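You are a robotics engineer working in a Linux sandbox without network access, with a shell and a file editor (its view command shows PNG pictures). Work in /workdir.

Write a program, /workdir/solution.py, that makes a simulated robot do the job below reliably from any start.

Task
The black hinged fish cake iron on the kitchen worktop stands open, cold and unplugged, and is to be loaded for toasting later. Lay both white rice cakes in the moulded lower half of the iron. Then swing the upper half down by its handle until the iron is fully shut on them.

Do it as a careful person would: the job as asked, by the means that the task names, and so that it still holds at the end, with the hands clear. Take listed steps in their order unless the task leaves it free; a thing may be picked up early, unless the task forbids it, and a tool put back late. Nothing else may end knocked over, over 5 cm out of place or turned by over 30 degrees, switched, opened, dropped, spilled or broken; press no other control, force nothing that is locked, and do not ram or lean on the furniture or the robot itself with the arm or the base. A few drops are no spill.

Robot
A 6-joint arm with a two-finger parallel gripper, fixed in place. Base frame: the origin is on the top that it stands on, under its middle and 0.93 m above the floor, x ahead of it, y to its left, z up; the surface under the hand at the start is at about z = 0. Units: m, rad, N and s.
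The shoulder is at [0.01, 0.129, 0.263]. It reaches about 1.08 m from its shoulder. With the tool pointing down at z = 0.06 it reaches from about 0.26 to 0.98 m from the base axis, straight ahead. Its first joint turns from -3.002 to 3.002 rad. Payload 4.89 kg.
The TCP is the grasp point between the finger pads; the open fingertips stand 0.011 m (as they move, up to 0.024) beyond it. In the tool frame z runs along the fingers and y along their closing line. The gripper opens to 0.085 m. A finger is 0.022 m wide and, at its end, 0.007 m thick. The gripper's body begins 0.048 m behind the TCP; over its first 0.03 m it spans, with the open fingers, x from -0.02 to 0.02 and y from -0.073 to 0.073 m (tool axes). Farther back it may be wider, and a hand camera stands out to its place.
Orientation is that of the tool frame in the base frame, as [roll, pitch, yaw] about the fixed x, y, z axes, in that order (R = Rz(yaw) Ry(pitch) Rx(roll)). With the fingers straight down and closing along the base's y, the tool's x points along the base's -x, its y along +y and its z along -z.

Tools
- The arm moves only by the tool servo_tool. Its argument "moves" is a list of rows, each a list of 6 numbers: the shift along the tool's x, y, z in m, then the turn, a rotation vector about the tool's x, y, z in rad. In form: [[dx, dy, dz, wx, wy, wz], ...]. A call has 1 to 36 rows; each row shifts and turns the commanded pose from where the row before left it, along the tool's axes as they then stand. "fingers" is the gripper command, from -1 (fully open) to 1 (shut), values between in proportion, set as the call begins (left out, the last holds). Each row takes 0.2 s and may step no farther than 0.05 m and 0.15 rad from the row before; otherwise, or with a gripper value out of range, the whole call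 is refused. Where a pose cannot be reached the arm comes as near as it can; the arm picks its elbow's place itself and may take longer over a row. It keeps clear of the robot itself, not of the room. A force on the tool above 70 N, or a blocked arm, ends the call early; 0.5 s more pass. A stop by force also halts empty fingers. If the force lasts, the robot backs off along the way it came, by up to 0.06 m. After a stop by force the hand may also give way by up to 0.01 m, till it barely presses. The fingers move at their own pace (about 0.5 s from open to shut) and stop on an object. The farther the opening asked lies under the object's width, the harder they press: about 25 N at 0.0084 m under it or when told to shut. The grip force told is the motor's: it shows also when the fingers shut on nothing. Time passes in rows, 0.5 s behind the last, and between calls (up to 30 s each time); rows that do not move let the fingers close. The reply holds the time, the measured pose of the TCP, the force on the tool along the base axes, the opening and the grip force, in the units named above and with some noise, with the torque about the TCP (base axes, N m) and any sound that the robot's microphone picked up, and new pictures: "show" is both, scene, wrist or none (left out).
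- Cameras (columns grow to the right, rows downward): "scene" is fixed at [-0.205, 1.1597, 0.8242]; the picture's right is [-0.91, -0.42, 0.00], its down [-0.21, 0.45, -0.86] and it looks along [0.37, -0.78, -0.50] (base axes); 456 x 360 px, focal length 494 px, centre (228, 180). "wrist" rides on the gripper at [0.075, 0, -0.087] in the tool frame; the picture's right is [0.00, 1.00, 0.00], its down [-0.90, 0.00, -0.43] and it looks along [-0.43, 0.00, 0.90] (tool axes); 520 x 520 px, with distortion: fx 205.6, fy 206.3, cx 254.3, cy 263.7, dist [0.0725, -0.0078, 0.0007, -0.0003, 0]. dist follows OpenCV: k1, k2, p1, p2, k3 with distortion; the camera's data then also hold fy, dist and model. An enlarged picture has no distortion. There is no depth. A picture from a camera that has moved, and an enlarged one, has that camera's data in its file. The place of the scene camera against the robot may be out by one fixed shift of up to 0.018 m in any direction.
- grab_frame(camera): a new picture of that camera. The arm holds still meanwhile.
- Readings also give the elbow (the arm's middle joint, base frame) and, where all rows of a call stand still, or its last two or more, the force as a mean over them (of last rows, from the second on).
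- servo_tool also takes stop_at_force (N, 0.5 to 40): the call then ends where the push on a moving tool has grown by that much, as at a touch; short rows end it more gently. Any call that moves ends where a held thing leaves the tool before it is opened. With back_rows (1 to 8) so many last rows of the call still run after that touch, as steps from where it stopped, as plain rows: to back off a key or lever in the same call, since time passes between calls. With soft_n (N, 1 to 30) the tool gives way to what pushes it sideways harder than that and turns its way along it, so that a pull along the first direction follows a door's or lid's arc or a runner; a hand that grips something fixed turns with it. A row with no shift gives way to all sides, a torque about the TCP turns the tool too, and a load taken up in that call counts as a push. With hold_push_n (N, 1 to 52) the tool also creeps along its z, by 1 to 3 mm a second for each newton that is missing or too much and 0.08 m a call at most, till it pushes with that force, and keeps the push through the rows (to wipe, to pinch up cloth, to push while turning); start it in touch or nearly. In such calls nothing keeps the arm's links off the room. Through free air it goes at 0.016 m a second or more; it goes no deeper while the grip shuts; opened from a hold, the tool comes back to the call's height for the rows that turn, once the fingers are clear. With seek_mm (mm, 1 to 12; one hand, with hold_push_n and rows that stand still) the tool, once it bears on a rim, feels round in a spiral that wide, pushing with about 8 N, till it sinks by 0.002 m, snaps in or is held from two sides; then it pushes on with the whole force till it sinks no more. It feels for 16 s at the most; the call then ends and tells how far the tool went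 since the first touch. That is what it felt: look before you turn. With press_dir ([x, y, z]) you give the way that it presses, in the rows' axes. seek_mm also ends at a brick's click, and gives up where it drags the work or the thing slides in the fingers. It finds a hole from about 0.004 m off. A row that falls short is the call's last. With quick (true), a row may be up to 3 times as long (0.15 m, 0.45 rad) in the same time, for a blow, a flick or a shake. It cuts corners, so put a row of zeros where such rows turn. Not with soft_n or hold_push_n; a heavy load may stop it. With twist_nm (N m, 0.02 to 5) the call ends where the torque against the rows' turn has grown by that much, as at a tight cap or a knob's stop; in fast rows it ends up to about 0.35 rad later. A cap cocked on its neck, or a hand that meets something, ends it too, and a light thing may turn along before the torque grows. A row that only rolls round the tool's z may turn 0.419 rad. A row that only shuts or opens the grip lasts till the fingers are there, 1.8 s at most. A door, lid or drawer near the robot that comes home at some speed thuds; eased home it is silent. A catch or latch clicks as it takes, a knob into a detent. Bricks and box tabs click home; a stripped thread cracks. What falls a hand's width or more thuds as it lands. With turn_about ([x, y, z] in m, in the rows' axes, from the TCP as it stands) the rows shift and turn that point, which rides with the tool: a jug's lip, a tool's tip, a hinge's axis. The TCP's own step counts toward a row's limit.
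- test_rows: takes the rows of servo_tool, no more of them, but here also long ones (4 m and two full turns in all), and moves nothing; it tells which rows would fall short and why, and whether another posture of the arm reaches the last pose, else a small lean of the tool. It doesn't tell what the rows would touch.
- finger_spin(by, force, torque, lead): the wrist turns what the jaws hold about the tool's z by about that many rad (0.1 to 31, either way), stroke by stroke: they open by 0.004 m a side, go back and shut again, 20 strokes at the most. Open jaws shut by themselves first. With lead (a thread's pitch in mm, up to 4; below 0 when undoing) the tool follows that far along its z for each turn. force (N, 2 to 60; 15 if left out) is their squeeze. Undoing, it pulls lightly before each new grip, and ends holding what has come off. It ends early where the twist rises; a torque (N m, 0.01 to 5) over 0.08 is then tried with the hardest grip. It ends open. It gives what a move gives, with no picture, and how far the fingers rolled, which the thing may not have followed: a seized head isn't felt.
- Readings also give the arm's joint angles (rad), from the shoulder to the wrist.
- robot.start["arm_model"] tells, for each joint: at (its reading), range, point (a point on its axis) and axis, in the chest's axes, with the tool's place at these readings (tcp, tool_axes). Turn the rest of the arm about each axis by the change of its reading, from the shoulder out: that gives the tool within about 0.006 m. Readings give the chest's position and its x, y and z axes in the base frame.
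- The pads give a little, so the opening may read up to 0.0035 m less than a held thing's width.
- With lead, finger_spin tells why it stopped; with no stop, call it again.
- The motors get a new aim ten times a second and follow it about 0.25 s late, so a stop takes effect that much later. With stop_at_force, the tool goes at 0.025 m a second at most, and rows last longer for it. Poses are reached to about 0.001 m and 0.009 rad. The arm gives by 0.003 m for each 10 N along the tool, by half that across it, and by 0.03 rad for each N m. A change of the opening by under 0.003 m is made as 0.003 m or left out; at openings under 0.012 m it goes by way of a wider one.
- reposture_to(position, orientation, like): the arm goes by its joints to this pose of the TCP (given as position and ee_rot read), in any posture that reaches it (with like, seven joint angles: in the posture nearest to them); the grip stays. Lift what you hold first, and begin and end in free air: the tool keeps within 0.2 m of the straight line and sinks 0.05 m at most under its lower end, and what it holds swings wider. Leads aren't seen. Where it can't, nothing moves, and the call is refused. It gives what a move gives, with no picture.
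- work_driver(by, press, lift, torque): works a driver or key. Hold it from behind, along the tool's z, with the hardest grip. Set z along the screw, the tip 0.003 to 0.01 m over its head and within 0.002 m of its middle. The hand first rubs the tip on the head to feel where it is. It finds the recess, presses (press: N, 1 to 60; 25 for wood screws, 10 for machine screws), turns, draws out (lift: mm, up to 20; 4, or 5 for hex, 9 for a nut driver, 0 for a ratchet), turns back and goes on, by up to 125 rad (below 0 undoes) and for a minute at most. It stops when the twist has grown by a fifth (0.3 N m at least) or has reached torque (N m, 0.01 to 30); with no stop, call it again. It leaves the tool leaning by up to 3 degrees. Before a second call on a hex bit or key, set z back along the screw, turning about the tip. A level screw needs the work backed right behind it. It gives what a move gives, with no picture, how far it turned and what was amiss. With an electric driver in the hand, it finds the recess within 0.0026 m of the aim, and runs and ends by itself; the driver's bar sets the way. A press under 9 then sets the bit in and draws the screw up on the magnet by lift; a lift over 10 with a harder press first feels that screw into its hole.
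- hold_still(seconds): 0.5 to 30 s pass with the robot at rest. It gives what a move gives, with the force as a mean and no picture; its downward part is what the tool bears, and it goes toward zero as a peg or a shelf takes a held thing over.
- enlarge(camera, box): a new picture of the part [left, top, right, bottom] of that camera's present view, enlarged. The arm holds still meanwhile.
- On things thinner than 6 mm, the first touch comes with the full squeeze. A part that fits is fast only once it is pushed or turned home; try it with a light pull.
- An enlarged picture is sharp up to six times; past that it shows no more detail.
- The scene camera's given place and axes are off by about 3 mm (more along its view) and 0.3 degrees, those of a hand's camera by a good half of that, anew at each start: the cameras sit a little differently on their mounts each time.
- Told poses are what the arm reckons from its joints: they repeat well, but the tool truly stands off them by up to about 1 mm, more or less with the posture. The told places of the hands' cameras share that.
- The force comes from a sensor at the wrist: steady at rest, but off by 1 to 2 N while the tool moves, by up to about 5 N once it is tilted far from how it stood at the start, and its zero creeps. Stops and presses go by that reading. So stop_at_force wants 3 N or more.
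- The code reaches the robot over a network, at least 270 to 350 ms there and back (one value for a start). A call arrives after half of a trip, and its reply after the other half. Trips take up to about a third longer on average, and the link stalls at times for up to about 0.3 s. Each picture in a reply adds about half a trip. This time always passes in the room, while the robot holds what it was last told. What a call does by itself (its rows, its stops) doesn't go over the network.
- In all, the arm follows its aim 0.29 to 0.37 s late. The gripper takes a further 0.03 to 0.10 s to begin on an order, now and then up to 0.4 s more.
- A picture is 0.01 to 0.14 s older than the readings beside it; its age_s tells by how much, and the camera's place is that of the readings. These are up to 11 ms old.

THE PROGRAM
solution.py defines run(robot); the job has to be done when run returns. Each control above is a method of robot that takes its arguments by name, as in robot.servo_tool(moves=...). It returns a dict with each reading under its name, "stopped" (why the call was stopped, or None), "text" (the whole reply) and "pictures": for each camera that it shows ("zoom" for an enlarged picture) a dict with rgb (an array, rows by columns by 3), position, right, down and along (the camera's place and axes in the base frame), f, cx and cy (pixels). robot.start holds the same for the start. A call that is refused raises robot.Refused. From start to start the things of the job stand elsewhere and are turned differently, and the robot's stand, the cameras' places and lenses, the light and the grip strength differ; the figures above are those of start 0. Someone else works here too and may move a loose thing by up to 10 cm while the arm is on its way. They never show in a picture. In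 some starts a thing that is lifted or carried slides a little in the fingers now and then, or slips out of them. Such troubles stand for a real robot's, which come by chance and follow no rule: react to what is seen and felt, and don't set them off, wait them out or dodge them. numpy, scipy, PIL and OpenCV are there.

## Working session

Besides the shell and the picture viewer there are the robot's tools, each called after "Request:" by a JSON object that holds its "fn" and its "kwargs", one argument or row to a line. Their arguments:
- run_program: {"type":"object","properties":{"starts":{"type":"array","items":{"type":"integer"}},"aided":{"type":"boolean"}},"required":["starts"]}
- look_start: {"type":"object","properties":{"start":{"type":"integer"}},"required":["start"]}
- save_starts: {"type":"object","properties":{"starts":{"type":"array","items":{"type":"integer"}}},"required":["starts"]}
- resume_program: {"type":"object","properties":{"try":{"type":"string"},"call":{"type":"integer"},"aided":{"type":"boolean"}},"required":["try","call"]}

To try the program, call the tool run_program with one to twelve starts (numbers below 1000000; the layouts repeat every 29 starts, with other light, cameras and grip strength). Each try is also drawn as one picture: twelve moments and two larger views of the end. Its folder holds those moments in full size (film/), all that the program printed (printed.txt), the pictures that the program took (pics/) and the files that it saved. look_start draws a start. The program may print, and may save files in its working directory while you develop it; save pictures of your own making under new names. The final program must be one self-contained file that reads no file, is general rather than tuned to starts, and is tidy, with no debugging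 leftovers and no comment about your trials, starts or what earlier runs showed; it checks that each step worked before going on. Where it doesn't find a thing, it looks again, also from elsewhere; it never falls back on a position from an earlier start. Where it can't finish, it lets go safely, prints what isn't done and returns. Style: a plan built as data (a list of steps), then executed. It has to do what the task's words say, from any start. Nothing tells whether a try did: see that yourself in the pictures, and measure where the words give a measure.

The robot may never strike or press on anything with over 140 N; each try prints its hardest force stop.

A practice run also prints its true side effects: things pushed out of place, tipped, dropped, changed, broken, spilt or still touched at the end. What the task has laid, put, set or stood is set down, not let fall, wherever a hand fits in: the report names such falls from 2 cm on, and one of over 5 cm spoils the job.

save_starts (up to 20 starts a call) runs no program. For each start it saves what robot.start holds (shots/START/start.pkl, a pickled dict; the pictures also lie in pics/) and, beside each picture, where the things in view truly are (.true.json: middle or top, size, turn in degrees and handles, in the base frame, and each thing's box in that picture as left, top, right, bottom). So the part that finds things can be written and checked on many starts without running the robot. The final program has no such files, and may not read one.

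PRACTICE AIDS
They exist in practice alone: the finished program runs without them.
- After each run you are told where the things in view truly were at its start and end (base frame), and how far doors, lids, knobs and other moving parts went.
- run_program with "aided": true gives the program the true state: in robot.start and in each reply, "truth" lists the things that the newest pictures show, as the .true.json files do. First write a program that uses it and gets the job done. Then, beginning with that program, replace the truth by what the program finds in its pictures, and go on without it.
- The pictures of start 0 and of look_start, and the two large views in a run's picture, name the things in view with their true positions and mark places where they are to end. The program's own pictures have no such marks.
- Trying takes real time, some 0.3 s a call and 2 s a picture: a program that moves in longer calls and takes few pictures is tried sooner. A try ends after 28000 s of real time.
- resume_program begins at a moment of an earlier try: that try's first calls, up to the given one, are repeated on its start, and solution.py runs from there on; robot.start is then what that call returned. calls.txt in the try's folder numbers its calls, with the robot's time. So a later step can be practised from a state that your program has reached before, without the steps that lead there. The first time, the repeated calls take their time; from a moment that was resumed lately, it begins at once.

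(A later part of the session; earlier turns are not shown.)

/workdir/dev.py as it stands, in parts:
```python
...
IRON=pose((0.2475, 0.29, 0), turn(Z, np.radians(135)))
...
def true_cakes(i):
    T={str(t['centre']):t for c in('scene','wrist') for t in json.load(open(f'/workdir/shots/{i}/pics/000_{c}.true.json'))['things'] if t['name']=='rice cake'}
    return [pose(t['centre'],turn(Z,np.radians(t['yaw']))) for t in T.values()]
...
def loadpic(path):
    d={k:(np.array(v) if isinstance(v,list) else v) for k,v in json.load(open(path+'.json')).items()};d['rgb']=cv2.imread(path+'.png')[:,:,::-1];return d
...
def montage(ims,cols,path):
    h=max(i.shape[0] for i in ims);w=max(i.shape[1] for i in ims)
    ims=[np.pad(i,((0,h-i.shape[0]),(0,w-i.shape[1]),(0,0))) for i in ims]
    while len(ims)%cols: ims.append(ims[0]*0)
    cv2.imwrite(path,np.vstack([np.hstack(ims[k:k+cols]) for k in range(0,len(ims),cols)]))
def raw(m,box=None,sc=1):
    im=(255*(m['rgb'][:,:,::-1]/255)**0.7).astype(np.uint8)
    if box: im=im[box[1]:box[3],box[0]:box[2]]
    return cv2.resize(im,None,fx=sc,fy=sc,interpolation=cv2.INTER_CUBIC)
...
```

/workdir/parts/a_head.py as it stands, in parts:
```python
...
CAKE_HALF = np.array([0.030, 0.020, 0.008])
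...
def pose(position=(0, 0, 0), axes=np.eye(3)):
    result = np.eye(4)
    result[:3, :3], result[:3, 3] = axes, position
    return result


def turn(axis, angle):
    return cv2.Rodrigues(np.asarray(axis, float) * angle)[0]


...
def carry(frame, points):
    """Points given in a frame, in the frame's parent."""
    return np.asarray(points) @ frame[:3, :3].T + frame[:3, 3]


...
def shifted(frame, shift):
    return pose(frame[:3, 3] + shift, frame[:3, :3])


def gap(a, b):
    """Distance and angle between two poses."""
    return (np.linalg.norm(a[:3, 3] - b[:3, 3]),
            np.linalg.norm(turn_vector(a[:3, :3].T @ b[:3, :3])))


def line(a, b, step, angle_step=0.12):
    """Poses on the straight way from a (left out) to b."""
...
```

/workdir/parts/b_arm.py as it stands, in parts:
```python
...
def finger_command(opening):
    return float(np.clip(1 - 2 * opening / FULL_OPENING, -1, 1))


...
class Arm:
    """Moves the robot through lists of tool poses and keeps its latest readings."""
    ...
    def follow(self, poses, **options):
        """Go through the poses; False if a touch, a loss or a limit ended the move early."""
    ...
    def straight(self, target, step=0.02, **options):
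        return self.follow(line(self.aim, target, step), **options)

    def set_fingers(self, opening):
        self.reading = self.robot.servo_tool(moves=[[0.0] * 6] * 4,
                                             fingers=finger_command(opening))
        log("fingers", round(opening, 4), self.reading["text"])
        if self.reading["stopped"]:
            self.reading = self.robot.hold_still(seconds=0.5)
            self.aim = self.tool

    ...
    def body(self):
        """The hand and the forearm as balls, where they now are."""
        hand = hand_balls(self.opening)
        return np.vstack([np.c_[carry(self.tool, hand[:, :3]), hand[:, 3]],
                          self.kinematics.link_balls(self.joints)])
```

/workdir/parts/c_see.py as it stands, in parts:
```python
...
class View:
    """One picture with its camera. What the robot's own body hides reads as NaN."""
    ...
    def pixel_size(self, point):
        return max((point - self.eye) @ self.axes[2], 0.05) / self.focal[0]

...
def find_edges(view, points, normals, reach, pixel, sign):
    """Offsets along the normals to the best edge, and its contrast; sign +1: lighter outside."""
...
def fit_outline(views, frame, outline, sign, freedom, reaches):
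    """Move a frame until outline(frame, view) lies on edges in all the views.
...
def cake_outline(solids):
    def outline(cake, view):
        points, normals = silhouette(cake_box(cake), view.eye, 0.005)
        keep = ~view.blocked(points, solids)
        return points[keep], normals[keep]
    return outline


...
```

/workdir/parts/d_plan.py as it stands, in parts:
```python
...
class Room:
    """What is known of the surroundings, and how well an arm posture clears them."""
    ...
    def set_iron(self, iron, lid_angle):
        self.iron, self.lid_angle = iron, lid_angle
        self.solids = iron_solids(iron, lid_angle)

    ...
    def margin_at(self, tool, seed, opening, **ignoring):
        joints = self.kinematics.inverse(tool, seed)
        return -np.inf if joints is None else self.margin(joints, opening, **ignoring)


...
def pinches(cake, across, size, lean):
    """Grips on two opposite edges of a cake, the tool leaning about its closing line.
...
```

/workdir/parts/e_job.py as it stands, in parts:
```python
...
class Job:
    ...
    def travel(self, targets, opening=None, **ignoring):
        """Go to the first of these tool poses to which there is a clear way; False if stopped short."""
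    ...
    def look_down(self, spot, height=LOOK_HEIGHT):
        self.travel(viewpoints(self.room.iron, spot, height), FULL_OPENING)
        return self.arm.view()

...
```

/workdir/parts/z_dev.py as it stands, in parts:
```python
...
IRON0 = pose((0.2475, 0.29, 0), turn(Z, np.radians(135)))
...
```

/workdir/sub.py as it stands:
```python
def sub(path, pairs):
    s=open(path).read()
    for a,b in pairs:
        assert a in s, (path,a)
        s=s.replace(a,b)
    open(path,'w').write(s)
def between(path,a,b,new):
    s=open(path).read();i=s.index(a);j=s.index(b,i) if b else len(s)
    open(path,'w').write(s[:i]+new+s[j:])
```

```bash
cd /workdir && grep -E '^(iron|marks)' runs/012_start41/log.txt | head -20; cat > parts/exp4.py <<'E'


def true_cake(robot, near):
    reply = robot.grab_frame(camera="wrist")
    truth = reply["truth"]
    things = truth.get("things", truth) if isinstance(truth, dict) else truth
    t = min((t for t in things if t["name"] == "rice cake"), key=lambda t: np.linalg.norm(np.array(t["centre"]) - near))
    return pose(t["centre"], turn(Z, np.radians(t["yaw"]))), t


def run(robot):
    arm = Arm(robot)
    room = Room(arm.kinematics)
    room.set_iron(IRON0, 1.745)
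    job = Job(robot); job.arm, job.room = arm, room
    job.look_down(carry(IRON0, (0.08, -0.24, 0)))
    near = carry(IRON0, (0.1, -0.28, 0))
    cake, t = true_cake(robot, near)
    print(t)
    for axis, under, lean in CONFIGS:
        out = []
        for k in range(CYCLES):
            size = 2 * CAKE_HALF[axis]
            best = None
            for sign, sl in itertools.product((1, -1), (1, -1)):
                g = [g for g in pinches(cake, sign * cake[:3, axis], size, np.radians(lean) * sl) if g.cost < 0.75 * np.radians(lean) ** 2 + 1e-6][0]
                m = room.margin_at(g.tool, arm.joints, g.opening) 
                m = min(m, 1.0) - 0.05 * gap(g.tool, arm.aim)[1]
                if best is None or m > best[0]:
                    best = m, g
            g = best[1]
            if gap(arm.aim, g.tool)[1] > 0.3:
                job.travel([shifted(g.tool, 0.05 * Z)], g.opening)
            arm.follow(line(arm.aim, shifted(g.tool, 0.02 * Z), 0.01) + line(shifted(g.tool, 0.02 * Z), g.tool, 0.005), fingers=finger_command(g.opening))
            words = ""
            for u in under:
                r = robot.servo_tool(moves=[[0.0] * 6] * 4, fingers=finger_command(size - u / 1000))
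                words += f"{r['width']*1000:.1f}/{r['grip_force']}" + "!" * bool(r["stopped"]) + ">"
                arm.reading = r
                if r["stopped"]:
                    arm.reading = robot.hold_still(seconds=0.5); arm.aim = arm.tool
            ok = arm.straight(shifted(g.tool, 0.02 * Z), step=0.01)
            words += f"{arm.opening*1000:.1f}/{arm.squeeze}" + "!" * (not ok)
            ok = arm.follow([shifted(g.tool, 0.02 * Z + 0.012 * np.sin(a) * X) for a in np.linspace(0.5, 4 * np.pi, 20)])
            words += f">{arm.squeeze}" + "!" * (not ok)
            arm.straight(g.tool, step=0.005)
            arm.set_fingers(g.opening)
            arm.straight(shifted(g.tool, 0.03 * Z))
            before = cake
            cake, t = true_cake(robot, cake[:3, 3])
            words += f" d{1000*gap(before, cake)[0]:.0f}"
            out.append(words)
        print(axis, under, lean, t["size"], "|", "  ".join(out))
E
cat > bexp.sh <<'E'
cd /workdir/parts; cat a_head.py b_arm.py c_see.py d_plan.py e_job.py z_dev.py $1 > ../solution.py; echo "$2" >> ../solution.py; python -m py_compile ../solution.py
E
sh bexp.sh exp4.py "CYCLES=6;CONFIGS=[(0,(6.3,),8),(0,(6.3,),32),(1,(4.2,),8),(1,(4.2,),32)]"
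```

```text
marks [0.115 0.119 0.185] 0.0001 [2.6 2.1 0.1]
marks [0.116 0.112 0.165] 0.0004 [ 1.4 -0.4  0. ]
iron [ 1.4 -0.4  0. ]
marks [0.116 0.122 0.177] 0.0025 [ -9.4 -25.9  12.4]
iron [ -9.4 -25.9  12.4]
marks [0.113 0.113 0.163] 0.0002 [1.3 0.4 0.1]
iron [1.3 0.4 0.1]
marks [0.114 0.128 0.17 ] 0.0003 [ 1.4 -0.3  0.2]
iron [ 1.4 -0.3  0.2]
marks [0.118 0.121 0.173] 0.0001 [ 1.5 -0.2  0.1]
iron [ 1.5 -0.2  0.1]
```

Request:
{"fn": "run_program", "kwargs": {
  "starts": [23,20],
  "aided": true
}}

```text
start 23: the program ran to its end; ended at 422 s after 210 calls; force stops 0; side effects: mochi broken; picture: runs/013_start23/film.png
truly, at the start (base frame, m): rice cake middle [0.304, 0.445, 0.008], turned -135.0 degrees; fish cake iron top [0.247, 0.29, 0.038], turned -135.0 degrees; rice cake middle [0.36, 0.545, 0.008], turned 107.0 degrees; fish cake iron lid middle [0.333, 0.205, 0.168], turned to 100.0 degrees (shut 0.0, open 100.0); kettle lid middle [0.504, 0.306, 0.174], turned -135.0 degrees; toaster oven door middle [0.364, 0.05, 0.123], turned to -0.0 degrees (shut 0.0, open 88.0); fish cake iron cord middle [0.4, 0.215, 0.03]; fish cake iron middle [0.24, 0.297, 0.035], turned -135.0 degrees; electric kettle middle [0.5, 0.302, 0.092], turned -135.0 degrees; fish cake iron bake button middle [0.129, 0.323, 0.042], slid to -0.0 (shut 0.0, open 0.003); kettle base middle [0.504, 0.306, 0.006], turned -135.0 degrees; toaster oven heat dial middle [0.228, -0.074, 0.16], turned to 0.0 degrees (shut 0.0, open 210.0); electric kettle switch middle [0.556, 0.358, 0.029], turned to 0.1 degrees (shut 0.0, open 18.0); left wall cupboard door middle [0.467, 0.171, 0.76], turned to 0.0 degrees (shut 0.0, open 92.0); kettle base cord middle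 [0.516, 0.418, 0.008]
truly, at the end (base frame, m): rice cake middle [0.304, 0.445, 0.008], turned -135.0 degrees; fish cake iron top [0.247, 0.29, 0.038], turned -135.0 degrees; rice cake middle [0.356, 0.543, 0.006], turned 100.0 degrees; fish cake iron lid middle [0.333, 0.205, 0.168], turned to 100.0 degrees (shut 0.0, open 100.0); kettle base cord middle [0.516, 0.418, 0.008]; electric kettle switch middle [0.556, 0.358, 0.029], turned to 0.1 degrees (shut 0.0, open 18.0); fish cake iron middle [0.24, 0.297, 0.035], turned -135.0 degrees; electric kettle middle [0.5, 0.302, 0.092], turned -135.0 degrees; kettle base middle [0.504, 0.306, 0.006], turned -135.0 degrees; kettle lid middle [0.504, 0.306, 0.174], turned -135.0 degrees; fish cake iron bake button middle [0.129, 0.323, 0.042], slid to -0.0 (shut 0.0, open 0.003); fish cake iron cord middle [0.4, 0.215, 0.03]; kettle base plug middle [0.626, 0.322, 0.01], turned 45.0 degrees
truly, parts that move: fish cake iron lid turns from 0 (shut) to 100 (open) degrees: 100 at the start, 100 to 100 on the way, 100 at the end; toaster oven door turns from 0 (shut) to 88 (open) degrees: -0 at the start, -0 to -0 on the way, -0 at the end; fish cake iron bake button slides from 0 (shut) to 3 (open) mm: -0 at the start, -0 to -0 on the way, -0 at the end; toaster oven heat dial turns from 0 (shut) to 210 (open) degrees: 0 at the start, 0 to 0 on the way, 0 at the end; electric kettle switch turns from 0 (shut) to 18 (open) degrees: 0.1 at the start, 0.1 to 0.1 on the way, 0.1 at the end; left wall cupboard door turns from 0 (shut) to 92 (open) degrees: 0 at the start, 0 to 0 on the way, 0 at the end
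{'name': 'rice cake', 'centre': [0.36, 0.545, 0.008], 'size': [0.06, 0.04, 0.016], 'yaw': 107.0, 'tilt': 0, 'foot_top_z': [0.0, 0.016]}
0 (6.3,) 8 [0.06, 0.04, 0.016] | 54.7/1.5>54.4/0.0!>0.1 d6  54.1/1.8>54.1/1.4>2.3 d1  54.7/2.2>54.7/1.7>0.1! d6  54.7/2.2>54.1/0.2!>0.1 d1  54.4/1.7>54.4/1.7>1.0 d1  54.4/1.1!>54.4/1.7>1.4 d1
0 (6.3,) 32 [0.06, 0.04, 0.016] | 55.6/1.1!>53.2/1.2>1.9 d2  54.7/1.7>54.4/1.5>1.2 d0  53.2/2.3>53.2/2.1>2.4! d1  54.7/2.1!>54.4/1.7>1.3 d1  54.7/1.3!>54.7/1.0>1.4 d1  54.4/1.9>54.1/2.0>1.7 d1
1 (4.2,) 8 [0.06, 0.04, 0.016] | 36.7/2.2>36.4/1.7>1.4! d0  36.4/1.9>36.4/1.9>2.3 d0  36.4/2.0!>36.4/1.4>1.4 d0  35.2/3.8>34.8/2.8>2.5 d0  36.4/2.0>36.4/1.9>1.9 d0  35.2/3.6>35.2/3.0>2.4 d0
1 (4.2,) 32 [0.06, 0.04, 0.016] | 36.4/2.1>36.4/1.1>1.4 d1  36.7/0.2!>36.7/1.3>0.9 d2  36.0/1.5>36.0/1.1>0.7 d0  36.4/1.2>36.4/0.9>1.5! d0  34.8/1.8>34.3/2.2>2.1 d1  36.0/1.3>35.5/0.8>1.1 d0

start 20: the program ran to its end; ended at 417 s after 212 calls; force stops 0; side effects: mochi broken; picture: runs/013_start20/film.png
truly, at the start (base frame, m): rice cake middle [0.331, 0.409, 0.008], turned 111.0 degrees; fish cake iron top [0.247, 0.29, 0.038], turned -135.0 degrees; rice cake middle [0.373, 0.556, 0.008], turned -10.0 degrees; fish cake iron lid middle [0.333, 0.205, 0.168], turned to 100.0 degrees (shut 0.0, open 100.0); kettle lid middle [0.504, 0.306, 0.174], turned -135.0 degrees; toaster oven door middle [0.364, 0.05, 0.123], turned to -0.0 degrees (shut 0.0, open 88.0); fish cake iron cord middle [0.4, 0.215, 0.03]; fish cake iron middle [0.24, 0.297, 0.035], turned -135.0 degrees; electric kettle middle [0.5, 0.302, 0.092], turned -135.0 degrees; fish cake iron bake button middle [0.129, 0.323, 0.042], slid to -0.0 (shut 0.0, open 0.003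); toaster oven heat dial middle [0.228, -0.074, 0.16], turned to 0.0 degrees (shut 0.0, open 210.0); kettle base middle [0.504, 0.306, 0.006], turned -135.0 degrees; left wall cupboard door middle [0.467, 0.171, 0.76], turned to 0.0 degrees (shut 0.0, open 92.0); electric kettle switch middle [0.556, 0.358, 0.029], turned to 0.1 degrees (shut 0.0, open 18.0); kettle base cord middle [0.516, 0.418, 0.008]
truly, at the end (base frame, m): rice cake middle [0.331, 0.409, 0.008], turned 111.0 degrees; fish cake iron top [0.247, 0.29, 0.038], turned -135.0 degrees; rice cake middle [0.367, 0.546, 0.005], turned -7.0 degrees; fish cake iron lid middle [0.333, 0.205, 0.168], turned to 100.0 degrees (shut 0.0, open 100.0); kettle base cord middle [0.516, 0.418, 0.008]; electric kettle switch middle [0.556, 0.358, 0.029], turned to 0.1 degrees (shut 0.0, open 18.0); fish cake iron middle [0.24, 0.297, 0.035], turned -135.0 degrees; electric kettle middle [0.5, 0.302, 0.092], turned -135.0 degrees; kettle base middle [0.504, 0.306, 0.006], turned -135.0 degrees; kettle lid middle [0.504, 0.306, 0.174], turned -135.0 degrees; fish cake iron bake button middle [0.129, 0.323, 0.042], slid to -0.0 (shut 0.0, open 0.003); fish cake iron cord middle [0.4, 0.215, 0.03]; kettle base plug middle [0.626, 0.322, 0.01], turned 45.0 degrees
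truly, parts that move: fish cake iron lid turns from 0 (shut) to 100 (open) degrees: 100 at the start, 100 to 100 on the way, 100 at the end; toaster oven door turns from 0 (shut) to 88 (open) degrees: -0 at the start, -0 to -0 on the way, -0 at the end; fish cake iron bake button slides from 0 (shut) to 3 (open) mm: -0 at the start, -0 to -0 on the way, -0 at the end; toaster oven heat dial turns from 0 (shut) to 210 (open) degrees: 0 at the start, 0 to 0 on the way, 0 at the end; left wall cupboard door turns from 0 (shut) to 92 (open) degrees: 0 at the start, 0 to 0 on the way, 0 at the end; electric kettle switch turns from 0 (shut) to 18 (open) degrees: 0.1 at the start, 0.1 to 0.1 on the way, 0.1 at the end
{'name': 'rice cake', 'centre': [0.373, 0.556, 0.008], 'size': [0.06, 0.04, 0.016], 'yaw': -10.0, 'tilt': 0, 'foot_top_z': [0.0, 0.016]}
0 (6.3,) 8 [0.06, 0.04, 0.016] | 54.4/2.0>54.4/1.7>1.9 d1  53.6/2.5>53.6/2.4>2.6 d0  54.7/1.8!>54.7/1.8>1.3 d1  54.4/2.4>54.4/1.6>1.7 d1  54.7/1.4!>54.7/1.6>1.4 d0  54.4/2.3>54.4/1.7>1.9! d0
0 (6.3,) 32 [0.06, 0.04, 0.016] | 54.4/1.9>54.4/1.7>1.7 d1  53.6/2.7>53.2/2.4>0.0! d10  54.4/1.5>56.4/0.4>2.1 d0  53.6/2.9>53.6/2.3>2.7 d1  53.6/2.6>53.6/1.9>2.0 d1  54.4/2.0>54.1/1.7>1.9! d0
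1 (4.2,) 8 [0.06, 0.04, 0.016] | 36.4/2.6>36.0/1.9>1.6 d1  36.7/0.8!>36.7/0.9>1.1 d1  36.4/2.1>36.0/1.4>1.3! d1  36.7/0.9!>36.7/0.6>0.9 d1  36.4/1.5>36.7/1.7>0.8 d1  35.2/1.5>35.2/1.7>1.3 d1
1 (4.2,) 32 [0.06, 0.04, 0.016] | 37.6/0.2!>36.0/1.0>0.9 d1  36.4/1.3!>36.4/0.6>1.0 d1  36.7/0.5!>36.7/1.2>1.4 d1  34.8/2.6>34.8/2.1>1.8! d1  36.0/1.3>36.0/0.5>1.3 d1  36.7/0.0!>36.0/1.0>0.7 d1
```

```bash
cd /workdir && ls runs/013_start20/pics | head -60 | tr '\n' ' '; cat > t11.py <<'E'
exec(open('dev.py').read())
fs=sorted(glob.glob('runs/013_start20/pics/*wrist.png'))
print(len(fs))
ims=[]
for f in fs[1::2][:12]+fs[-3:]:
    m=loadpic(f[:-4]);ims.append(raw(m,(175,190,335,350),2))
montage(ims,5,'my/dent.png')
E
python t11.py
```

```text
000_scene.json 000_scene.png 000_wrist.json 000_wrist.png 003_wrist.json 003_wrist.png 004_wrist.json 004_wrist.png 018_wrist.json 018_wrist.png 028_wrist.json 028_wrist.png 040_wrist.json 040_wrist.png 050_wrist.json 050_wrist.png 062_wrist.json 062_wrist.png 072_wrist.json 072_wrist.png 085_wrist.json 085_wrist.png 095_wrist.json 095_wrist.png 104_wrist.json 104_wrist.png 114_wrist.json 114_wrist.png 123_wrist.json 123_wrist.png 132_wrist.json 132_wrist.png 144_wrist.json 144_wrist.png 154_wrist.json 154_wrist.png 163_wrist.json 163_wrist.png 174_wrist.json 174_wrist.png 183_wrist.json 183_wrist.png 192_wrist.json 192_wrist.png 204_wrist.json 204_wrist.png 214_wrist.json 214_wrist.png 224_wrist.json 224_wrist.png 232_wrist.json 232_wrist.png 241_wrist.json 241_wrist.png 251_wrist.json 251_wrist.png 27
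```

View /workdir/my/dent.png

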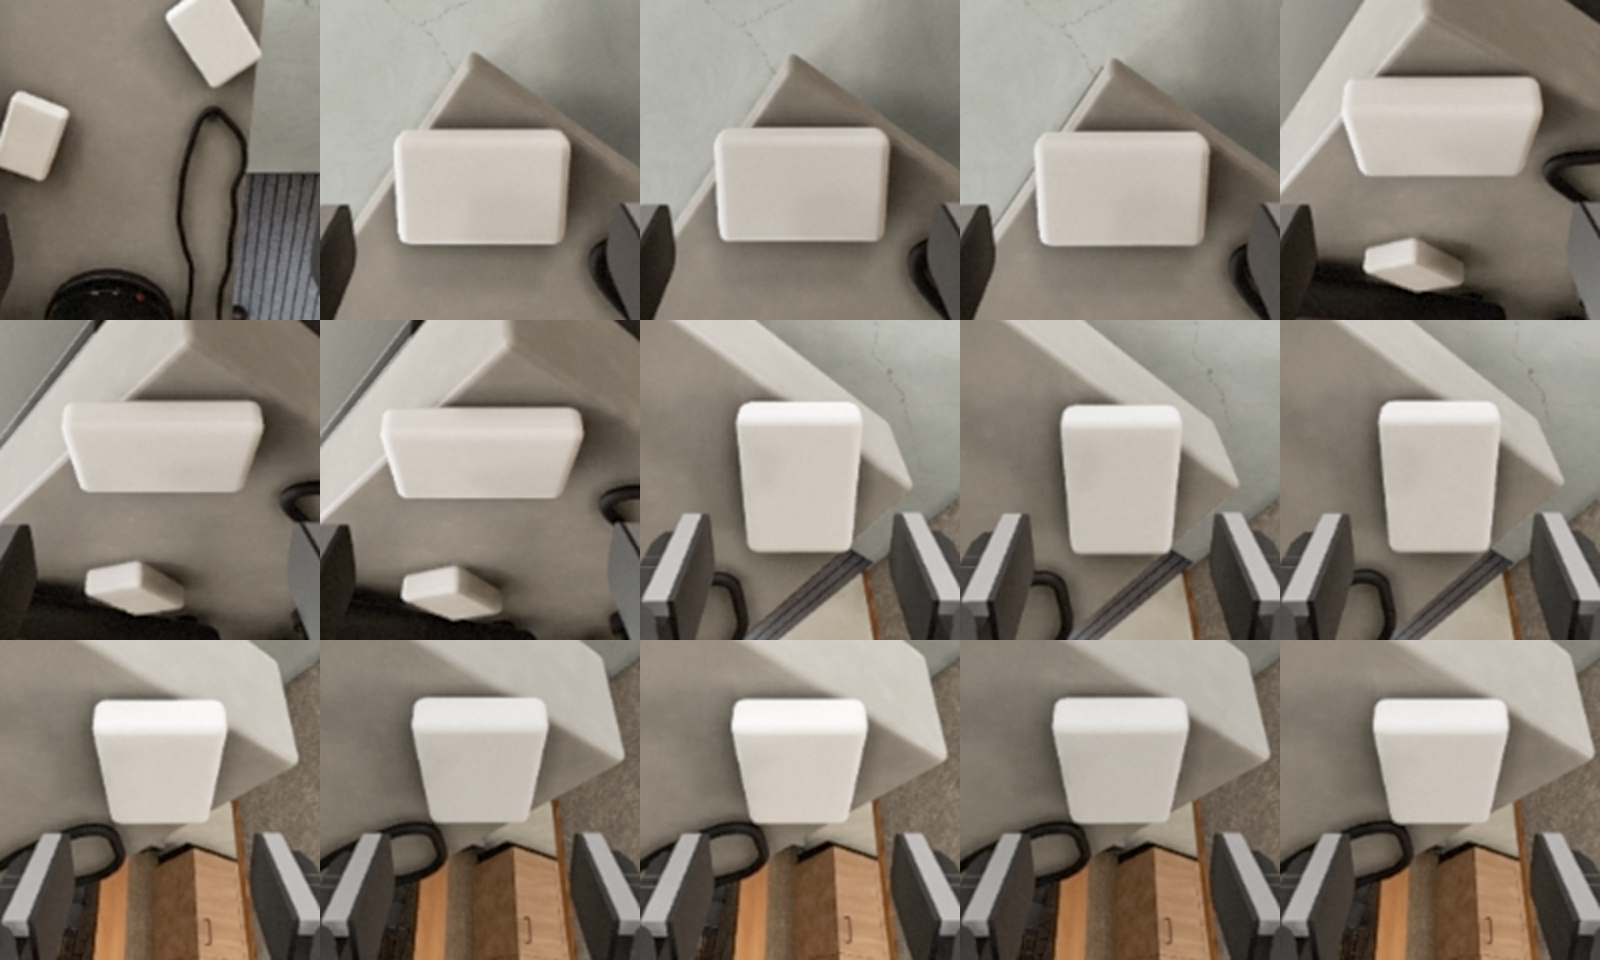

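```bash
cd /workdir && python - <<'E'
exec(open('sub.py').read())
sub('parts/exp4.py',[
("""            arm.straight(g.tool, step=0.005)
""","""            if arm.squeeze < 0.5:
                arm.set_fingers(g.opening)
            arm.straight(shifted(g.tool, 0.002 * Z), step=0.005)
"""),
("""    reply = robot.grab_frame(camera="wrist")
    truth""","""    reply = robot.grab_frame(camera="wrist")
    LAST[:] = [reply["pictures"]["wrist"]]
    truth"""),
("def true_cake","""LAST = []
def measure(arm, cake, axis):
    v = View(LAST[0], arm.body())
    f = fit_outline([v], cake, cake_outline([]), -1, np.diag([0.02, 0.02, 0.01, 0.15, 0.15, 0.5])[:, [0, 1, 5]], (0.003, 0.002)).frame
    p, n = cake_outline([])(f, v)
    off, c = find_edges(v, p, n, 0.004, v.pixel_size(f[:3, 3]), -1)
    k = n @ f[:3, axis]
    return 1000 * (np.median(off[k > 0.8]) + np.median(off[k < -0.8]))


def true_cake"""),
("""words += f" d{1000*gap(before, cake)[0]:.0f}\"""","""words += f" d{1000*gap(before, cake)[0]:.0f} s{measure(arm, cake, axis):.1f} z{cake[2,3]*1000:.0f}\""""),
("    print(t)\n",""),
])
E
sh bexp.sh exp4.py "CYCLES=8;CONFIGS=[(0,(8.5,),8),(1,(6,),8)]"
```

```text
(no output)
```

Request:
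{"fn": "run_program", "kwargs": {
  "starts": [23,20],
  "aided": true
}}

```text
start 23: the program ran to its end; ended at 281 s after 142 calls; force stops 0; side effects: mochi broken; picture: runs/014_start23/film.png
truly, at the start (base frame, m): rice cake middle [0.304, 0.445, 0.008], turned -135.0 degrees; fish cake iron top [0.247, 0.29, 0.038], turned -135.0 degrees; rice cake middle [0.36, 0.545, 0.008], turned 107.0 degrees; fish cake iron lid middle [0.333, 0.205, 0.168], turned to 100.0 degrees (shut 0.0, open 100.0); kettle lid middle [0.504, 0.306, 0.174], turned -135.0 degrees; toaster oven door middle [0.364, 0.05, 0.123], turned to -0.0 degrees (shut 0.0, open 88.0); fish cake iron cord middle [0.4, 0.215, 0.03]; fish cake iron middle [0.24, 0.297, 0.035], turned -135.0 degrees; electric kettle middle [0.5, 0.302, 0.092], turned -135.0 degrees; fish cake iron bake button middle [0.129, 0.323, 0.042], slid to -0.0 (shut 0.0, open 0.003); kettle base middle [0.504, 0.306, 0.006], turned -135.0 degrees; toaster oven heat dial middle [0.228, -0.074, 0.16], turned to 0.0 degrees (shut 0.0, open 210.0); electric kettle switch middle [0.556, 0.358, 0.029], turned to 0.1 degrees (shut 0.0, open 18.0); left wall cupboard door middle [0.467, 0.171, 0.76], turned to 0.0 degrees (shut 0.0, open 92.0); kettle base cord middle [0.516, 0.418, 0.008]
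truly, at the end (base frame, m): rice cake middle [0.304, 0.445, 0.008], turned -135.0 degrees; fish cake iron top [0.247, 0.29, 0.038], turned -135.0 degrees; rice cake middle [0.348, 0.543, 0.008], turned 107.0 degrees; fish cake iron lid middle [0.333, 0.205, 0.168], turned to 100.0 degrees (shut 0.0, open 100.0); kettle base cord middle [0.516, 0.418, 0.008]; fish cake iron middle [0.24, 0.297, 0.035], turned -135.0 degrees; electric kettle middle [0.5, 0.302, 0.092], turned -135.0 degrees; kettle base middle [0.504, 0.306, 0.006], turned -135.0 degrees; kettle lid middle [0.504, 0.306, 0.174], turned -135.0 degrees; fish cake iron bake button middle [0.129, 0.323, 0.042], slid to -0.0 (shut 0.0, open 0.003); fish cake iron cord middle [0.4, 0.215, 0.03]
truly, parts that move: fish cake iron lid turns from 0 (shut) to 100 (open) degrees: 100 at the start, 100 to 100 on the way, 100 at the end; toaster oven door turns from 0 (shut) to 88 (open) degrees: -0 at the start, -0 to -0 on the way, -0 at the end; fish cake iron bake button slides from 0 (shut) to 3 (open) mm: -0 at the start, -0 to -0 on the way, -0 at the end; toaster oven heat dial turns from 0 (shut) to 210 (open) degrees: 0 at the start, 0 to 0 on the way, 0 at the end; electric kettle switch turns from 0 (shut) to 18 (open) degrees: 0.1 at the start, 0.1 to 0.1 on the way, 0.1 at the end; left wall cupboard door turns from 0 (shut) to 92 (open) degrees: 0 at the start, 0 to 0 on the way, 0 at the end
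0 (8.5,) 8 [0.06, 0.04, 0.016] | 52.9/2.4!>52.9/2.2>2.5 d0 s-1.5 z8  52.9/3.1>52.4/2.8>3.1 d0 s-1.2 z8  52.4/3.3>52.4/2.3>2.4 d0 s-1.5 z8  52.9/1.8!>52.4/0.9>1.7 d1 s-3.2 z8  52.4/2.5>52.0/1.5>1.6 d1 s-3.5 z8  52.0/1.5!>52.0/2.0>1.8 d0 s-3.2 z8  52.4/1.9>52.4/1.8>2.2 d1 s-3.5 z8  52.0/2.7>52.0/1.7>1.9 d0 s-3.2 z8
1 (6,) 8 [0.06, 0.04, 0.016] | 34.8/3.0>34.8/2.6>3.0 d1 s-1.0 z8  34.8/3.0>34.8/2.5>2.8 d1 s-0.5 z8  34.0/3.8>34.0/4.3>4.0 d1 s-0.8 z8  34.8/2.9>34.8/2.6>3.0 d1 s-0.8 z8  34.8/3.1>34.8/3.3>2.6 d2 s-1.0 z8  35.5/0.0!>34.3/0.3>0.4 d4 s-4.0 z8  34.3/0.9!>34.3/0.9>0.9 d0 s-4.1 z8  32.8/1.9>32.8/1.9>2.3 d1 s-4.1 z8

start 20: the program ran to its end; ended at 280 s after 143 calls; force stops 0; side effects: mochi broken; picture: runs/014_start20/film.png
truly, at the start (base frame, m): rice cake middle [0.331, 0.409, 0.008], turned 111.0 degrees; fish cake iron top [0.247, 0.29, 0.038], turned -135.0 degrees; rice cake middle [0.373, 0.556, 0.008], turned -10.0 degrees; fish cake iron lid middle [0.333, 0.205, 0.168], turned to 100.0 degrees (shut 0.0, open 100.0); kettle lid middle [0.504, 0.306, 0.174], turned -135.0 degrees; toaster oven door middle [0.364, 0.05, 0.123], turned to -0.0 degrees (shut 0.0, open 88.0); fish cake iron cord middle [0.4, 0.215, 0.03]; fish cake iron middle [0.24, 0.297, 0.035], turned -135.0 degrees; electric kettle middle [0.5, 0.302, 0.092], turned -135.0 degrees; fish cake iron bake button middle [0.129, 0.323, 0.042], slid to -0.0 (shut 0.0, open 0.003); toaster oven heat dial middle [0.228, -0.074, 0.16], turned to 0.0 degrees (shut 0.0, open 210.0); kettle base middle [0.504, 0.306, 0.006], turned -135.0 degrees; left wall cupboard door middle [0.467, 0.171, 0.76], turned to 0.0 degrees (shut 0.0, open 92.0); electric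 kettle switch middle [0.556, 0.358, 0.029], turned to 0.1 degrees (shut 0.0, open 18.0); kettle base cord middle [0.516, 0.418, 0.008]
truly, at the end (base frame, m): rice cake middle [0.331, 0.409, 0.008], turned 111.0 degrees; fish cake iron top [0.247, 0.29, 0.038], turned -135.0 degrees; rice cake middle [0.374, 0.562, 0.008], turned 4.0 degrees; fish cake iron lid middle [0.333, 0.205, 0.168], turned to 100.0 degrees (shut 0.0, open 100.0); kettle base cord middle [0.516, 0.418, 0.008]; electric kettle middle [0.5, 0.302, 0.092], turned -135.0 degrees; kettle base middle [0.504, 0.306, 0.006], turned -135.0 degrees; fish cake iron middle [0.24, 0.297, 0.035], turned -135.0 degrees; kettle lid middle [0.504, 0.306, 0.174], turned -135.0 degrees; fish cake iron bake button middle [0.129, 0.323, 0.042], slid to -0.0 (shut 0.0, open 0.003); fish cake iron cord middle [0.4, 0.215, 0.03]
truly, parts that move: fish cake iron lid turns from 0 (shut) to 100 (open) degrees: 100 at the start, 100 to 100 on the way, 100 at the end; toaster oven door turns from 0 (shut) to 88 (open) degrees: -0 at the start, -0 to -0 on the way, -0 at the end; fish cake iron bake button slides from 0 (shut) to 3 (open) mm: -0 at the start, -0 to -0 on the way, -0 at the end; toaster oven heat dial turns from 0 (shut) to 210 (open) degrees: 0 at the start, 0 to 0 on the way, 0 at the end; left wall cupboard door turns from 0 (shut) to 92 (open) degrees: 0 at the start, 0 to 0 on the way, 0 at the end; electric kettle switch turns from 0 (shut) to 18 (open) degrees: 0.1 at the start, 0.1 to 0.1 on the way, 0.1 at the end
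0 (8.5,) 8 [0.06, 0.04, 0.016] | 52.9/4.1!>52.4/2.3>2.5 d1 s0.5 z8  52.4/2.8>52.4/2.3>2.3 d1 s0.2 z8  53.2/1.7!>52.4/1.8>1.9 d0 s-0.7 z8  52.0/3.0>51.7/1.7>2.5 d1 s-0.5 z8  52.4/2.2>52.4/1.6>1.5 d0 s-0.5 z8  52.4/2.4>52.0/2.1>2.0 d0 s-0.7 z8  52.9/3.5!>52.0/1.8>2.3 d0 s-0.5 z8  52.9/1.9!>52.0/1.8>1.8 d0 s-1.0 z8
1 (6,) 8 [0.06, 0.04, 0.016] | 35.2/3.5>35.2/3.1>2.3 d0 s1.0 z8  35.2/2.7>37.6/8.9>0.1! d2 s-1.8 z8  33.7/2.0>33.7/1.6>1.2 d1 s-1.8 z8  33.7/1.8>33.7/1.3>1.7 d0 s-1.8 z8  34.0/1.5>34.0/1.7>1.5 d1 s-1.8 z8  34.3/1.6>36.0/5.5>1.6 d1 s-2.0 z8  35.2/0.1!>35.2/0.0>0.0 d1 s-2.5 z8  34.3/1.1>34.3/0.8>0.9 d1 s-2.8 z8
```

```bash
cd /workdir && python - <<'E'
exec(open('sub.py').read())
sub('parts/exp4.py',[
("""            ok = arm.straight(shifted(g.tool, 0.02 * Z), step=0.01)""","""            ok = arm.straight(shifted(g.tool, 0.04 * Z), step=0.012)"""),
("shifted(g.tool, 0.02 * Z + 0.012 * np.sin(a) * X) for","shifted(g.tool, 0.04 * Z + 0.012 * np.sin(a) * X) @ pose(axes=turn(Z, 0.15 * np.sin(a))) for"),
("""words += f" d{1000*gap(before, cake)[0]:.0f} s{measure(arm, cake, axis):.1f} z{cake[2,3]*1000:.0f}\"""",
"""words += f" s{measure(arm, cake, axis):.1f}" + (f" d{1000*gap(before, cake)[0]:.0f}" if gap(before, cake)[0] > 0.0025 else "") + (f" z{cake[2,3]*1000:.0f}" if abs(cake[2, 3] - 0.008) > 0.0005 else "")"""),
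("""t["size"], ""","")
])
E
sh bexp.sh exp4.py "CYCLES=10;CONFIGS=[(0,(6.3,),8),(0,(6.3,),24),(0,(6.3,),40),(1,(4.2,),24)]"
```

```text
(no output)
```

Request:
{"fn": "run_program", "kwargs": {
  "starts": [24,30],
  "aided": true
}}

```text
start 24: the program ran to its end; ended at 745 s after 338 calls; force stops 0; side effects: none; picture: runs/015_start24/film.png
truly, at the start (base frame, m): rice cake middle [0.342, 0.427, 0.008], turned -131.0 degrees; fish cake iron top [0.247, 0.29, 0.038], turned -135.0 degrees; rice cake middle [0.327, 0.519, 0.008], turned -162.0 degrees; fish cake iron lid middle [0.333, 0.205, 0.168], turned to 100.0 degrees (shut 0.0, open 100.0); kettle lid middle [0.504, 0.306, 0.174], turned -135.0 degrees; toaster oven door middle [0.364, 0.05, 0.123], turned to -0.0 degrees (shut 0.0, open 88.0); fish cake iron cord middle [0.4, 0.215, 0.03]; fish cake iron middle [0.24, 0.297, 0.035], turned -135.0 degrees; electric kettle middle [0.5, 0.302, 0.092], turned -135.0 degrees; fish cake iron bake button middle [0.129, 0.323, 0.042], slid to -0.0 (shut 0.0, open 0.003); toaster oven heat dial middle [0.228, -0.074, 0.16], turned to 0.0 degrees (shut 0.0, open 210.0); kettle base middle [0.504, 0.306, 0.006], turned -135.0 degrees; electric kettle switch middle [0.556, 0.358, 0.029], turned to 0.1 degrees (shut 0.0, open 18.0); left wall cupboard door middle [0.467, 0.171, 0.76], turned to 0.0 degrees (shut 0.0, open 92.0); kettle base cord middle [0.516, 0.418, 0.008]
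truly, at the end (base frame, m): rice cake middle [0.342, 0.427, 0.008], turned -131.0 degrees; fish cake iron top [0.247, 0.29, 0.038], turned -135.0 degrees; rice cake middle [0.315, 0.506, 0.008], turned -163.0 degrees; fish cake iron lid middle [0.333, 0.205, 0.168], turned to 100.0 degrees (shut 0.0, open 100.0); kettle base cord middle [0.516, 0.418, 0.008]; fish cake iron middle [0.24, 0.297, 0.035], turned -135.0 degrees; fish cake iron bake button middle [0.129, 0.323, 0.042], slid to -0.0 (shut 0.0, open 0.003); electric kettle middle [0.5, 0.302, 0.092], turned -135.0 degrees; electric kettle switch middle [0.556, 0.358, 0.029], turned to 0.1 degrees (shut 0.0, open 18.0); fish cake iron cord middle [0.4, 0.215, 0.03]; kettle base plug middle [0.626, 0.322, 0.01], turned 45.0 degrees
truly, parts that move: fish cake iron lid turns from 0 (shut) to 100 (open) degrees: 100 at the start, 100 to 100 on the way, 100 at the end; toaster oven door turns from 0 (shut) to 88 (open) degrees: -0 at the start, -0 to -0 on the way, -0 at the end; fish cake iron bake button slides from 0 (shut) to 3 (open) mm: -0 at the start, -0 to -0 on the way, -0 at the end; toaster oven heat dial turns from 0 (shut) to 210 (open) degrees: 0 at the start, 0 to 0 on the way, 0 at the end; electric kettle switch turns from 0 (shut) to 18 (open) degrees: 0.1 at the start, 0.1 to 0.1 on the way, 0.1 at the end; left wall cupboard door turns from 0 (shut) to 92 (open) degrees: 0 at the start, 0 to 0 on the way, 0 at the end
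0 (6.3,) 8 | 54.3/1.9>54.3/1.4>1.5 s1.0  53.7/3.1>53.7/2.2>2.0 s1.0  54.3/1.7>54.3/2.2>2.3 s1.0  54.3/2.0>54.3/1.8>1.8 s1.0  54.3/1.1>54.3/1.5>1.9 s1.0  54.3/1.9>54.3/1.6>1.9 s1.0  54.0/2.9>54.0/1.8>1.7 s1.0  54.9/1.9>54.9/1.4>1.4 s1.0  54.3/2.1>54.3/1.9>1.8 s1.0  54.9/2.1>54.3/1.6>1.2 s1.0
0 (6.3,) 24 | 54.3/2.7>54.3/1.5>1.5 s0.9  54.3/1.7>54.3/2.2>1.2 s0.9  54.0/1.5>54.0/1.0>1.6 s0.9  54.9/2.2>54.9/1.3>1.5 s0.9  54.3/2.0>54.3/1.6>1.4 s0.9  54.0/2.7>54.0/1.7>2.2 s0.9  54.9/2.0>54.3/1.3>1.8 s0.9  54.3/2.3>54.3/1.6>2.0 s0.9  54.9/1.7>54.9/1.2>1.8 s0.9  54.3/2.9>54.3/1.5>1.6 s0.9
0 (6.3,) 40 | 56.1/1.4!>53.7/2.0>2.1 s-0.2  56.1/1.4!>54.0/1.8>1.0 s-0.5  55.2/1.3!>54.9/0.8>1.6 s-0.9  54.3/1.9>54.0/0.9>0.8 s-0.7  56.1/1.2!>54.3/0.8>0.5 s-0.7  54.0/1.5>53.7/1.6>1.2 s-0.5  54.3/1.2>54.3/1.4>1.2 s-0.5  54.3/1.4!>54.3/1.4>1.2 s-0.9  54.9/5.8!>53.1/1.7>1.4 s-0.7  53.7/2.0>53.1/1.7>1.3 s-0.9
1 (4.2,) 24 | 35.7/2.7>35.7/2.1>2.6 s0.0  36.0/2.0>36.0/2.0>2.0 s0.5  36.9/1.1>36.3/1.6>2.1 s0.0  36.3/2.2>36.3/2.1>1.5 s0.2  36.9/0.1!>36.9/0.6>0.9 s-1.9  36.0/1.0>36.0/1.3>1.4 s-1.9  36.3/1.2>36.3/0.6>1.5 s-1.9  36.3/0.7!>36.3/0.3>1.4 s-2.1  36.0/0.2!>36.0/0.2>0.6 s-2.4  36.3/1.1>36.3/1.2>1.0 s-2.1

start 30: the program ran to its end; ended at 723 s after 334 calls; force stops 0; side effects: none; picture: runs/015_start30/film.png
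truly, at the start (base frame, m): rice cake middle [0.304, 0.445, 0.008], turned -135.0 degrees; fish cake iron top [0.247, 0.29, 0.038], turned -135.0 degrees; rice cake middle [0.39, 0.404, 0.008], turned -95.0 degrees; fish cake iron lid middle [0.333, 0.205, 0.168], turned to 100.0 degrees (shut 0.0, open 100.0); kettle lid middle [0.504, 0.306, 0.174], turned -135.0 degrees; fish cake iron middle [0.24, 0.297, 0.035], turned -135.0 degrees; electric kettle middle [0.5, 0.302, 0.092], turned -135.0 degrees; fish cake iron bake button middle [0.129, 0.323, 0.042], slid to -0.0 (shut 0.0, open 0.003); kettle base cord middle [0.516, 0.418, 0.008]; electric kettle switch middle [0.556, 0.358, 0.029], turned to 0.1 degrees (shut 0.0, open 18.0); fish cake iron cord middle [0.4, 0.215, 0.03]; kettle base middle [0.504, 0.306, 0.006], turned -135.0 degrees
truly, at the end (base frame, m): rice cake middle [0.32, 0.431, 0.008], turned -135.0 degrees; fish cake iron top [0.245, 0.288, 0.038], turned -134.0 degrees; rice cake middle [0.39, 0.404, 0.008], turned -95.0 degrees; fish cake iron lid middle [0.332, 0.205, 0.168], turned to 100.0 degrees (shut 0.0, open 100.0); fish cake iron middle [0.237, 0.295, 0.035], turned -134.0 degrees; kettle base cord middle [0.516, 0.418, 0.008]; electric kettle middle [0.5, 0.302, 0.092], turned -135.0 degrees; kettle base middle [0.504, 0.306, 0.006], turned -135.0 degrees; fish cake iron bake button middle [0.126, 0.318, 0.042], slid to -0.0 (shut 0.0, open 0.003); kettle lid middle [0.504, 0.306, 0.174], turned -135.0 degrees; kettle base plug middle [0.626, 0.322, 0.01], turned 45.0 degrees; toaster oven door middle [0.364, 0.05, 0.123], turned to -0.0 degrees (shut 0.0, open 88.0); straw basket middle [0.648, 0.141, 0.078], turned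 -135.0 degrees
truly, parts that move: fish cake iron lid turns from 0 (shut) to 100 (open) degrees: 100 at the start, 100 to 100 on the way, 100 at the end; fish cake iron bake button slides from 0 (shut) to 3 (open) mm: -0 at the start, -0 to -0 on the way, -0 at the end; electric kettle switch turns from 0 (shut) to 18 (open) degrees: 0.1 at the start, 0.1 to 0.1 on the way, 0.1 at the end; toaster oven door turns from 0 (shut) to 88 (open) degrees: -0 at the start, -0 to -0 on the way, -0 at the end
0 (6.3,) 8 | 54.3/2.3>54.3/2.0>1.8 s-1.0  53.2/2.5>53.2/2.9>3.0 s-0.7  54.3/2.1>54.3/1.7>1.7 s-1.0  54.3/2.6!>54.3/2.3>1.6 s-1.0  54.9/2.6>54.3/1.4>1.3 s-0.7  54.3/2.0!>54.0/1.6>1.0 s-1.0  54.9/2.8>54.3/1.3>1.4 s-1.0  53.2/2.8>52.8/2.1>3.2 s-0.5  54.3/2.4>54.3/1.8>2.2 s-0.7  54.9/2.5>54.3/1.4>1.4 s-1.0
0 (6.3,) 24 | 54.9/1.6!>54.9/2.0>1.5 s-1.2 d3  54.3/2.3>54.0/1.6>1.9 s-1.2  54.9/2.2>54.3/1.7>1.5 s-1.2  54.3/1.9>54.0/2.1>2.1 s-1.2  54.9/2.1>54.3/1.4>1.6 s-1.4  54.9/1.8!>54.9/1.2>1.5 s-1.4  54.3/2.4>54.3/1.5>1.0 s-1.4  54.9/2.3>54.3/1.1>1.3 s-1.2  54.0/1.9>54.0/1.5>1.7 s-1.2  54.3/2.0>54.3/1.8>1.0 s-1.2
0 (6.3,) 40 | 54.3/1.6!>54.3/1.2>1.0 s-1.5  54.3/3.0>54.0/2.0>1.6 s-1.6  54.9/2.3>54.3/1.7>1.5 s-1.6  54.0/1.8!>54.0/1.6>1.7 s-1.6 d4  54.3/2.1>54.3/1.7>1.9 s-1.8  54.3/1.7!>54.3/1.8>2.0 s-1.6  54.9/4.4!>54.0/2.0>2.0 s-1.6 d4  54.9/1.8>54.3/2.2>1.5 s-1.6  54.3/2.1>54.0/1.7>1.7 s-1.6  54.3/2.4>54.3/1.5>1.4 s-1.5
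1 (4.2,) 24 | 35.2/3.3>35.2/2.4>2.5 s-0.5  36.4/1.1>36.4/1.3>1.2 s-0.5  35.2/2.7>35.2/2.2>2.5 s-0.5  36.4/1.3>36.4/1.2>1.7 s-0.3  36.0/2.0>36.0/2.0>2.1 s-0.3  36.4/2.3>36.4/2.1>2.4 s-0.3  35.2/2.5>35.2/2.3>2.5 s-0.3  36.8/1.2>36.8/1.4>1.7 s-0.3  36.0/2.6>36.0/1.4>1.5 s-0.3  36.8/2.1>36.4/1.6>1.9 s-0.5
```

```bash
cd /workdir && cat t8.py; cat > t12.py <<'E'
exec(open('dev.py').read())
im=np.full((900,1000,3),255,np.uint8)
def px(p): return (int(500-(p[1]+0.13)*2000),int(450+(p[0]+0.03)*2000))
def poly(P,c,t=1): cv2.polylines(im,[np.array([px(p) for p in P])],True,c,t,cv2.LINE_AA)
poly([(-.105,-.1),(.125,-.1),(.125,.1),(-.105,.1)],(0,0,0),2);poly([(-.07,-.07),(.07,-.07),(.07,.07),(-.07,.07)],(0,0,0))
cv2.circle(im,px((-.17,-.19)),124,(0,0,0),2);poly([(.135,.2),(.135,-.325),(-.3,-.325),(-.3,.2)],(120,120,120))
for i in range(29):
    w=[]
    for c in true_cakes(i):
        l=np.linalg.inv(IRON)@c
        col=tuple(int(x) for x in np.random.RandomState(i).randint(0,200,3))
        poly(carry(l,np.array([(1,1,0),(1,-1,0),(-1,-1,0),(-1,1,0)])*CAKE_HALF),col);cv2.putText(im,str(i),px(l[:3,3]),0,0.45,col,1,cv2.LINE_AA)
        w.append(f"({l[0,3]:.3f},{l[1,3]:.3f},{(np.degrees(np.arctan2(l[1,0],l[0,0]))+90)%180-90:.0f})")
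    print(i,*w,end='; ')
cv2.imwrite('my/layouts.png',im)
E
python t12.py
```

```text
from dev import *
class C:
    def distance(s,p):
        r=np.hypot(p[:,0]-0.504,p[:,1]-0.306)-0.066
        return np.hypot(np.maximum(r,0),np.maximum(p[:,2]-0.2,0))+np.minimum(np.maximum(r,p[:,2]-0.2),0)
seed=np.array([0.82,0.12,1.96,2.08,1.57,1.6])
def desc(room,t):
    g=t.grip;c=t.cake
    m=min(room.margin_at(shifted(g.tool,u*Z),seed,g.opening,without=c) for u in(0,.035,.07))
    P=best_placing(room,seed,c,g,t.side)[0].tool;m2=min(room.margin_at(shifted(P,u*Z),seed,g.size+RELEASE_ROOM,without=c,load=g.load) for u in (0,.042))
    d=turn_vector((g.tool@g.load)[:3,:3]@c[:3,:3].T)
    b=np.linalg.inv(IRON)@t.bed
    return f"at {local(IRON,c[:3,3])[:2].round(3)} size {g.size} lean {np.degrees(lean_of(g.tool)):.0f} roll {np.degrees(np.hypot(*d[:2])):.0f} tw {np.degrees(d[2]):.0f} m {m:.2f}/{m2:.2f} bed {b[0,3]:.3f} {np.degrees(np.arctan2(b[1,0],b[0,0])):.0f} tilt {np.degrees(np.arccos(min(1,abs((P@g.load)[2,2])))):.0f} s {t.score:.2f}"
if __name__=='__main__':
  for i in map(int,sys.argv[1:]) if sys.argv[1:] else range(29):
    K=Arm(R0(i)).kinematics
    room=Room(K);room.set_iron(IRON,np.radians(100));room.clutter=C();room.cakes=true_cakes(i)
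    t0=time.time();t=next_transfer(room,seed,room.cakes);dt=time.time()-t0
    if t is None: print(i,'NONE');continue
    s=desc(room,t)
    o=[c for c in room.cakes if c is not t.cake];room.cakes=o+[t.bed]
    t2=next_transfer(room,seed,o)
    print(i,f'{dt:.1f}s',s,'|',desc(room,t2) if t2 else 'NONE',flush=True)
0 (0.058,-0.178,45) (-0.053,-0.186,86); 1 (0.070,-0.150,-90) (-0.020,-0.181,-50); 2 (0.106,-0.204,57) (-0.036,-0.201,-13); 3 (0.065,-0.176,38) (-0.033,-0.166,17); 4 (0.005,-0.178,70) (0.087,-0.277,-68); 5 (0.100,-0.252,66) (0.005,-0.192,-4); 6 (-0.051,-0.178,15) (0.109,-0.221,87); 7 (0.036,-0.156,-48) (0.085,-0.234,-90); 8 (-0.010,-0.155,12) (0.092,-0.272,30); 9 (0.023,-0.145,-4) (0.090,-0.248,15); 10 (-0.007,-0.164,59) (0.074,-0.157,73); 11 (-0.047,-0.150,83) (0.085,-0.150,25); 12 (-0.035,-0.188,-38) (0.065,-0.151,43); 13 (0.014,-0.188,82) (0.101,-0.200,49); 14 (0.031,-0.155,50) (0.093,-0.273,0); 15 (0.007,-0.176,-82) (0.084,-0.186,-63); 16 (0.104,-0.203,-1) (0.095,-0.271,-80); 17 (0.027,-0.142,-8) (0.083,-0.272,3); 18 (0.105,-0.215,-12) (0.016,-0.178,88); 19 (0.100,-0.181,-16) (-0.005,-0.168,41); 20 (0.025,-0.143,-24) (0.099,-0.277,35); 21 (0.091,-0.233,77) (-0.024,-0.156,-35); 22 (-0.004,-0.164,-41) (0.104,-0.271,84); 23 (0.070,-0.150,-90) (0.101,-0.260,-28); 24 (0.030,-0.164,-86) (0.106,-0.218,63); 25 (0.002,-0.175,-76) (0.084,-0.235,-90); 26 (-0.006,-0.166,38) (0.097,-0.172,-37); 27 (0.061,-0.152,-83) (0.097,-0.274,7); 28 (0.094,-0.206,4) (0.001,-0.176,80); 
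```

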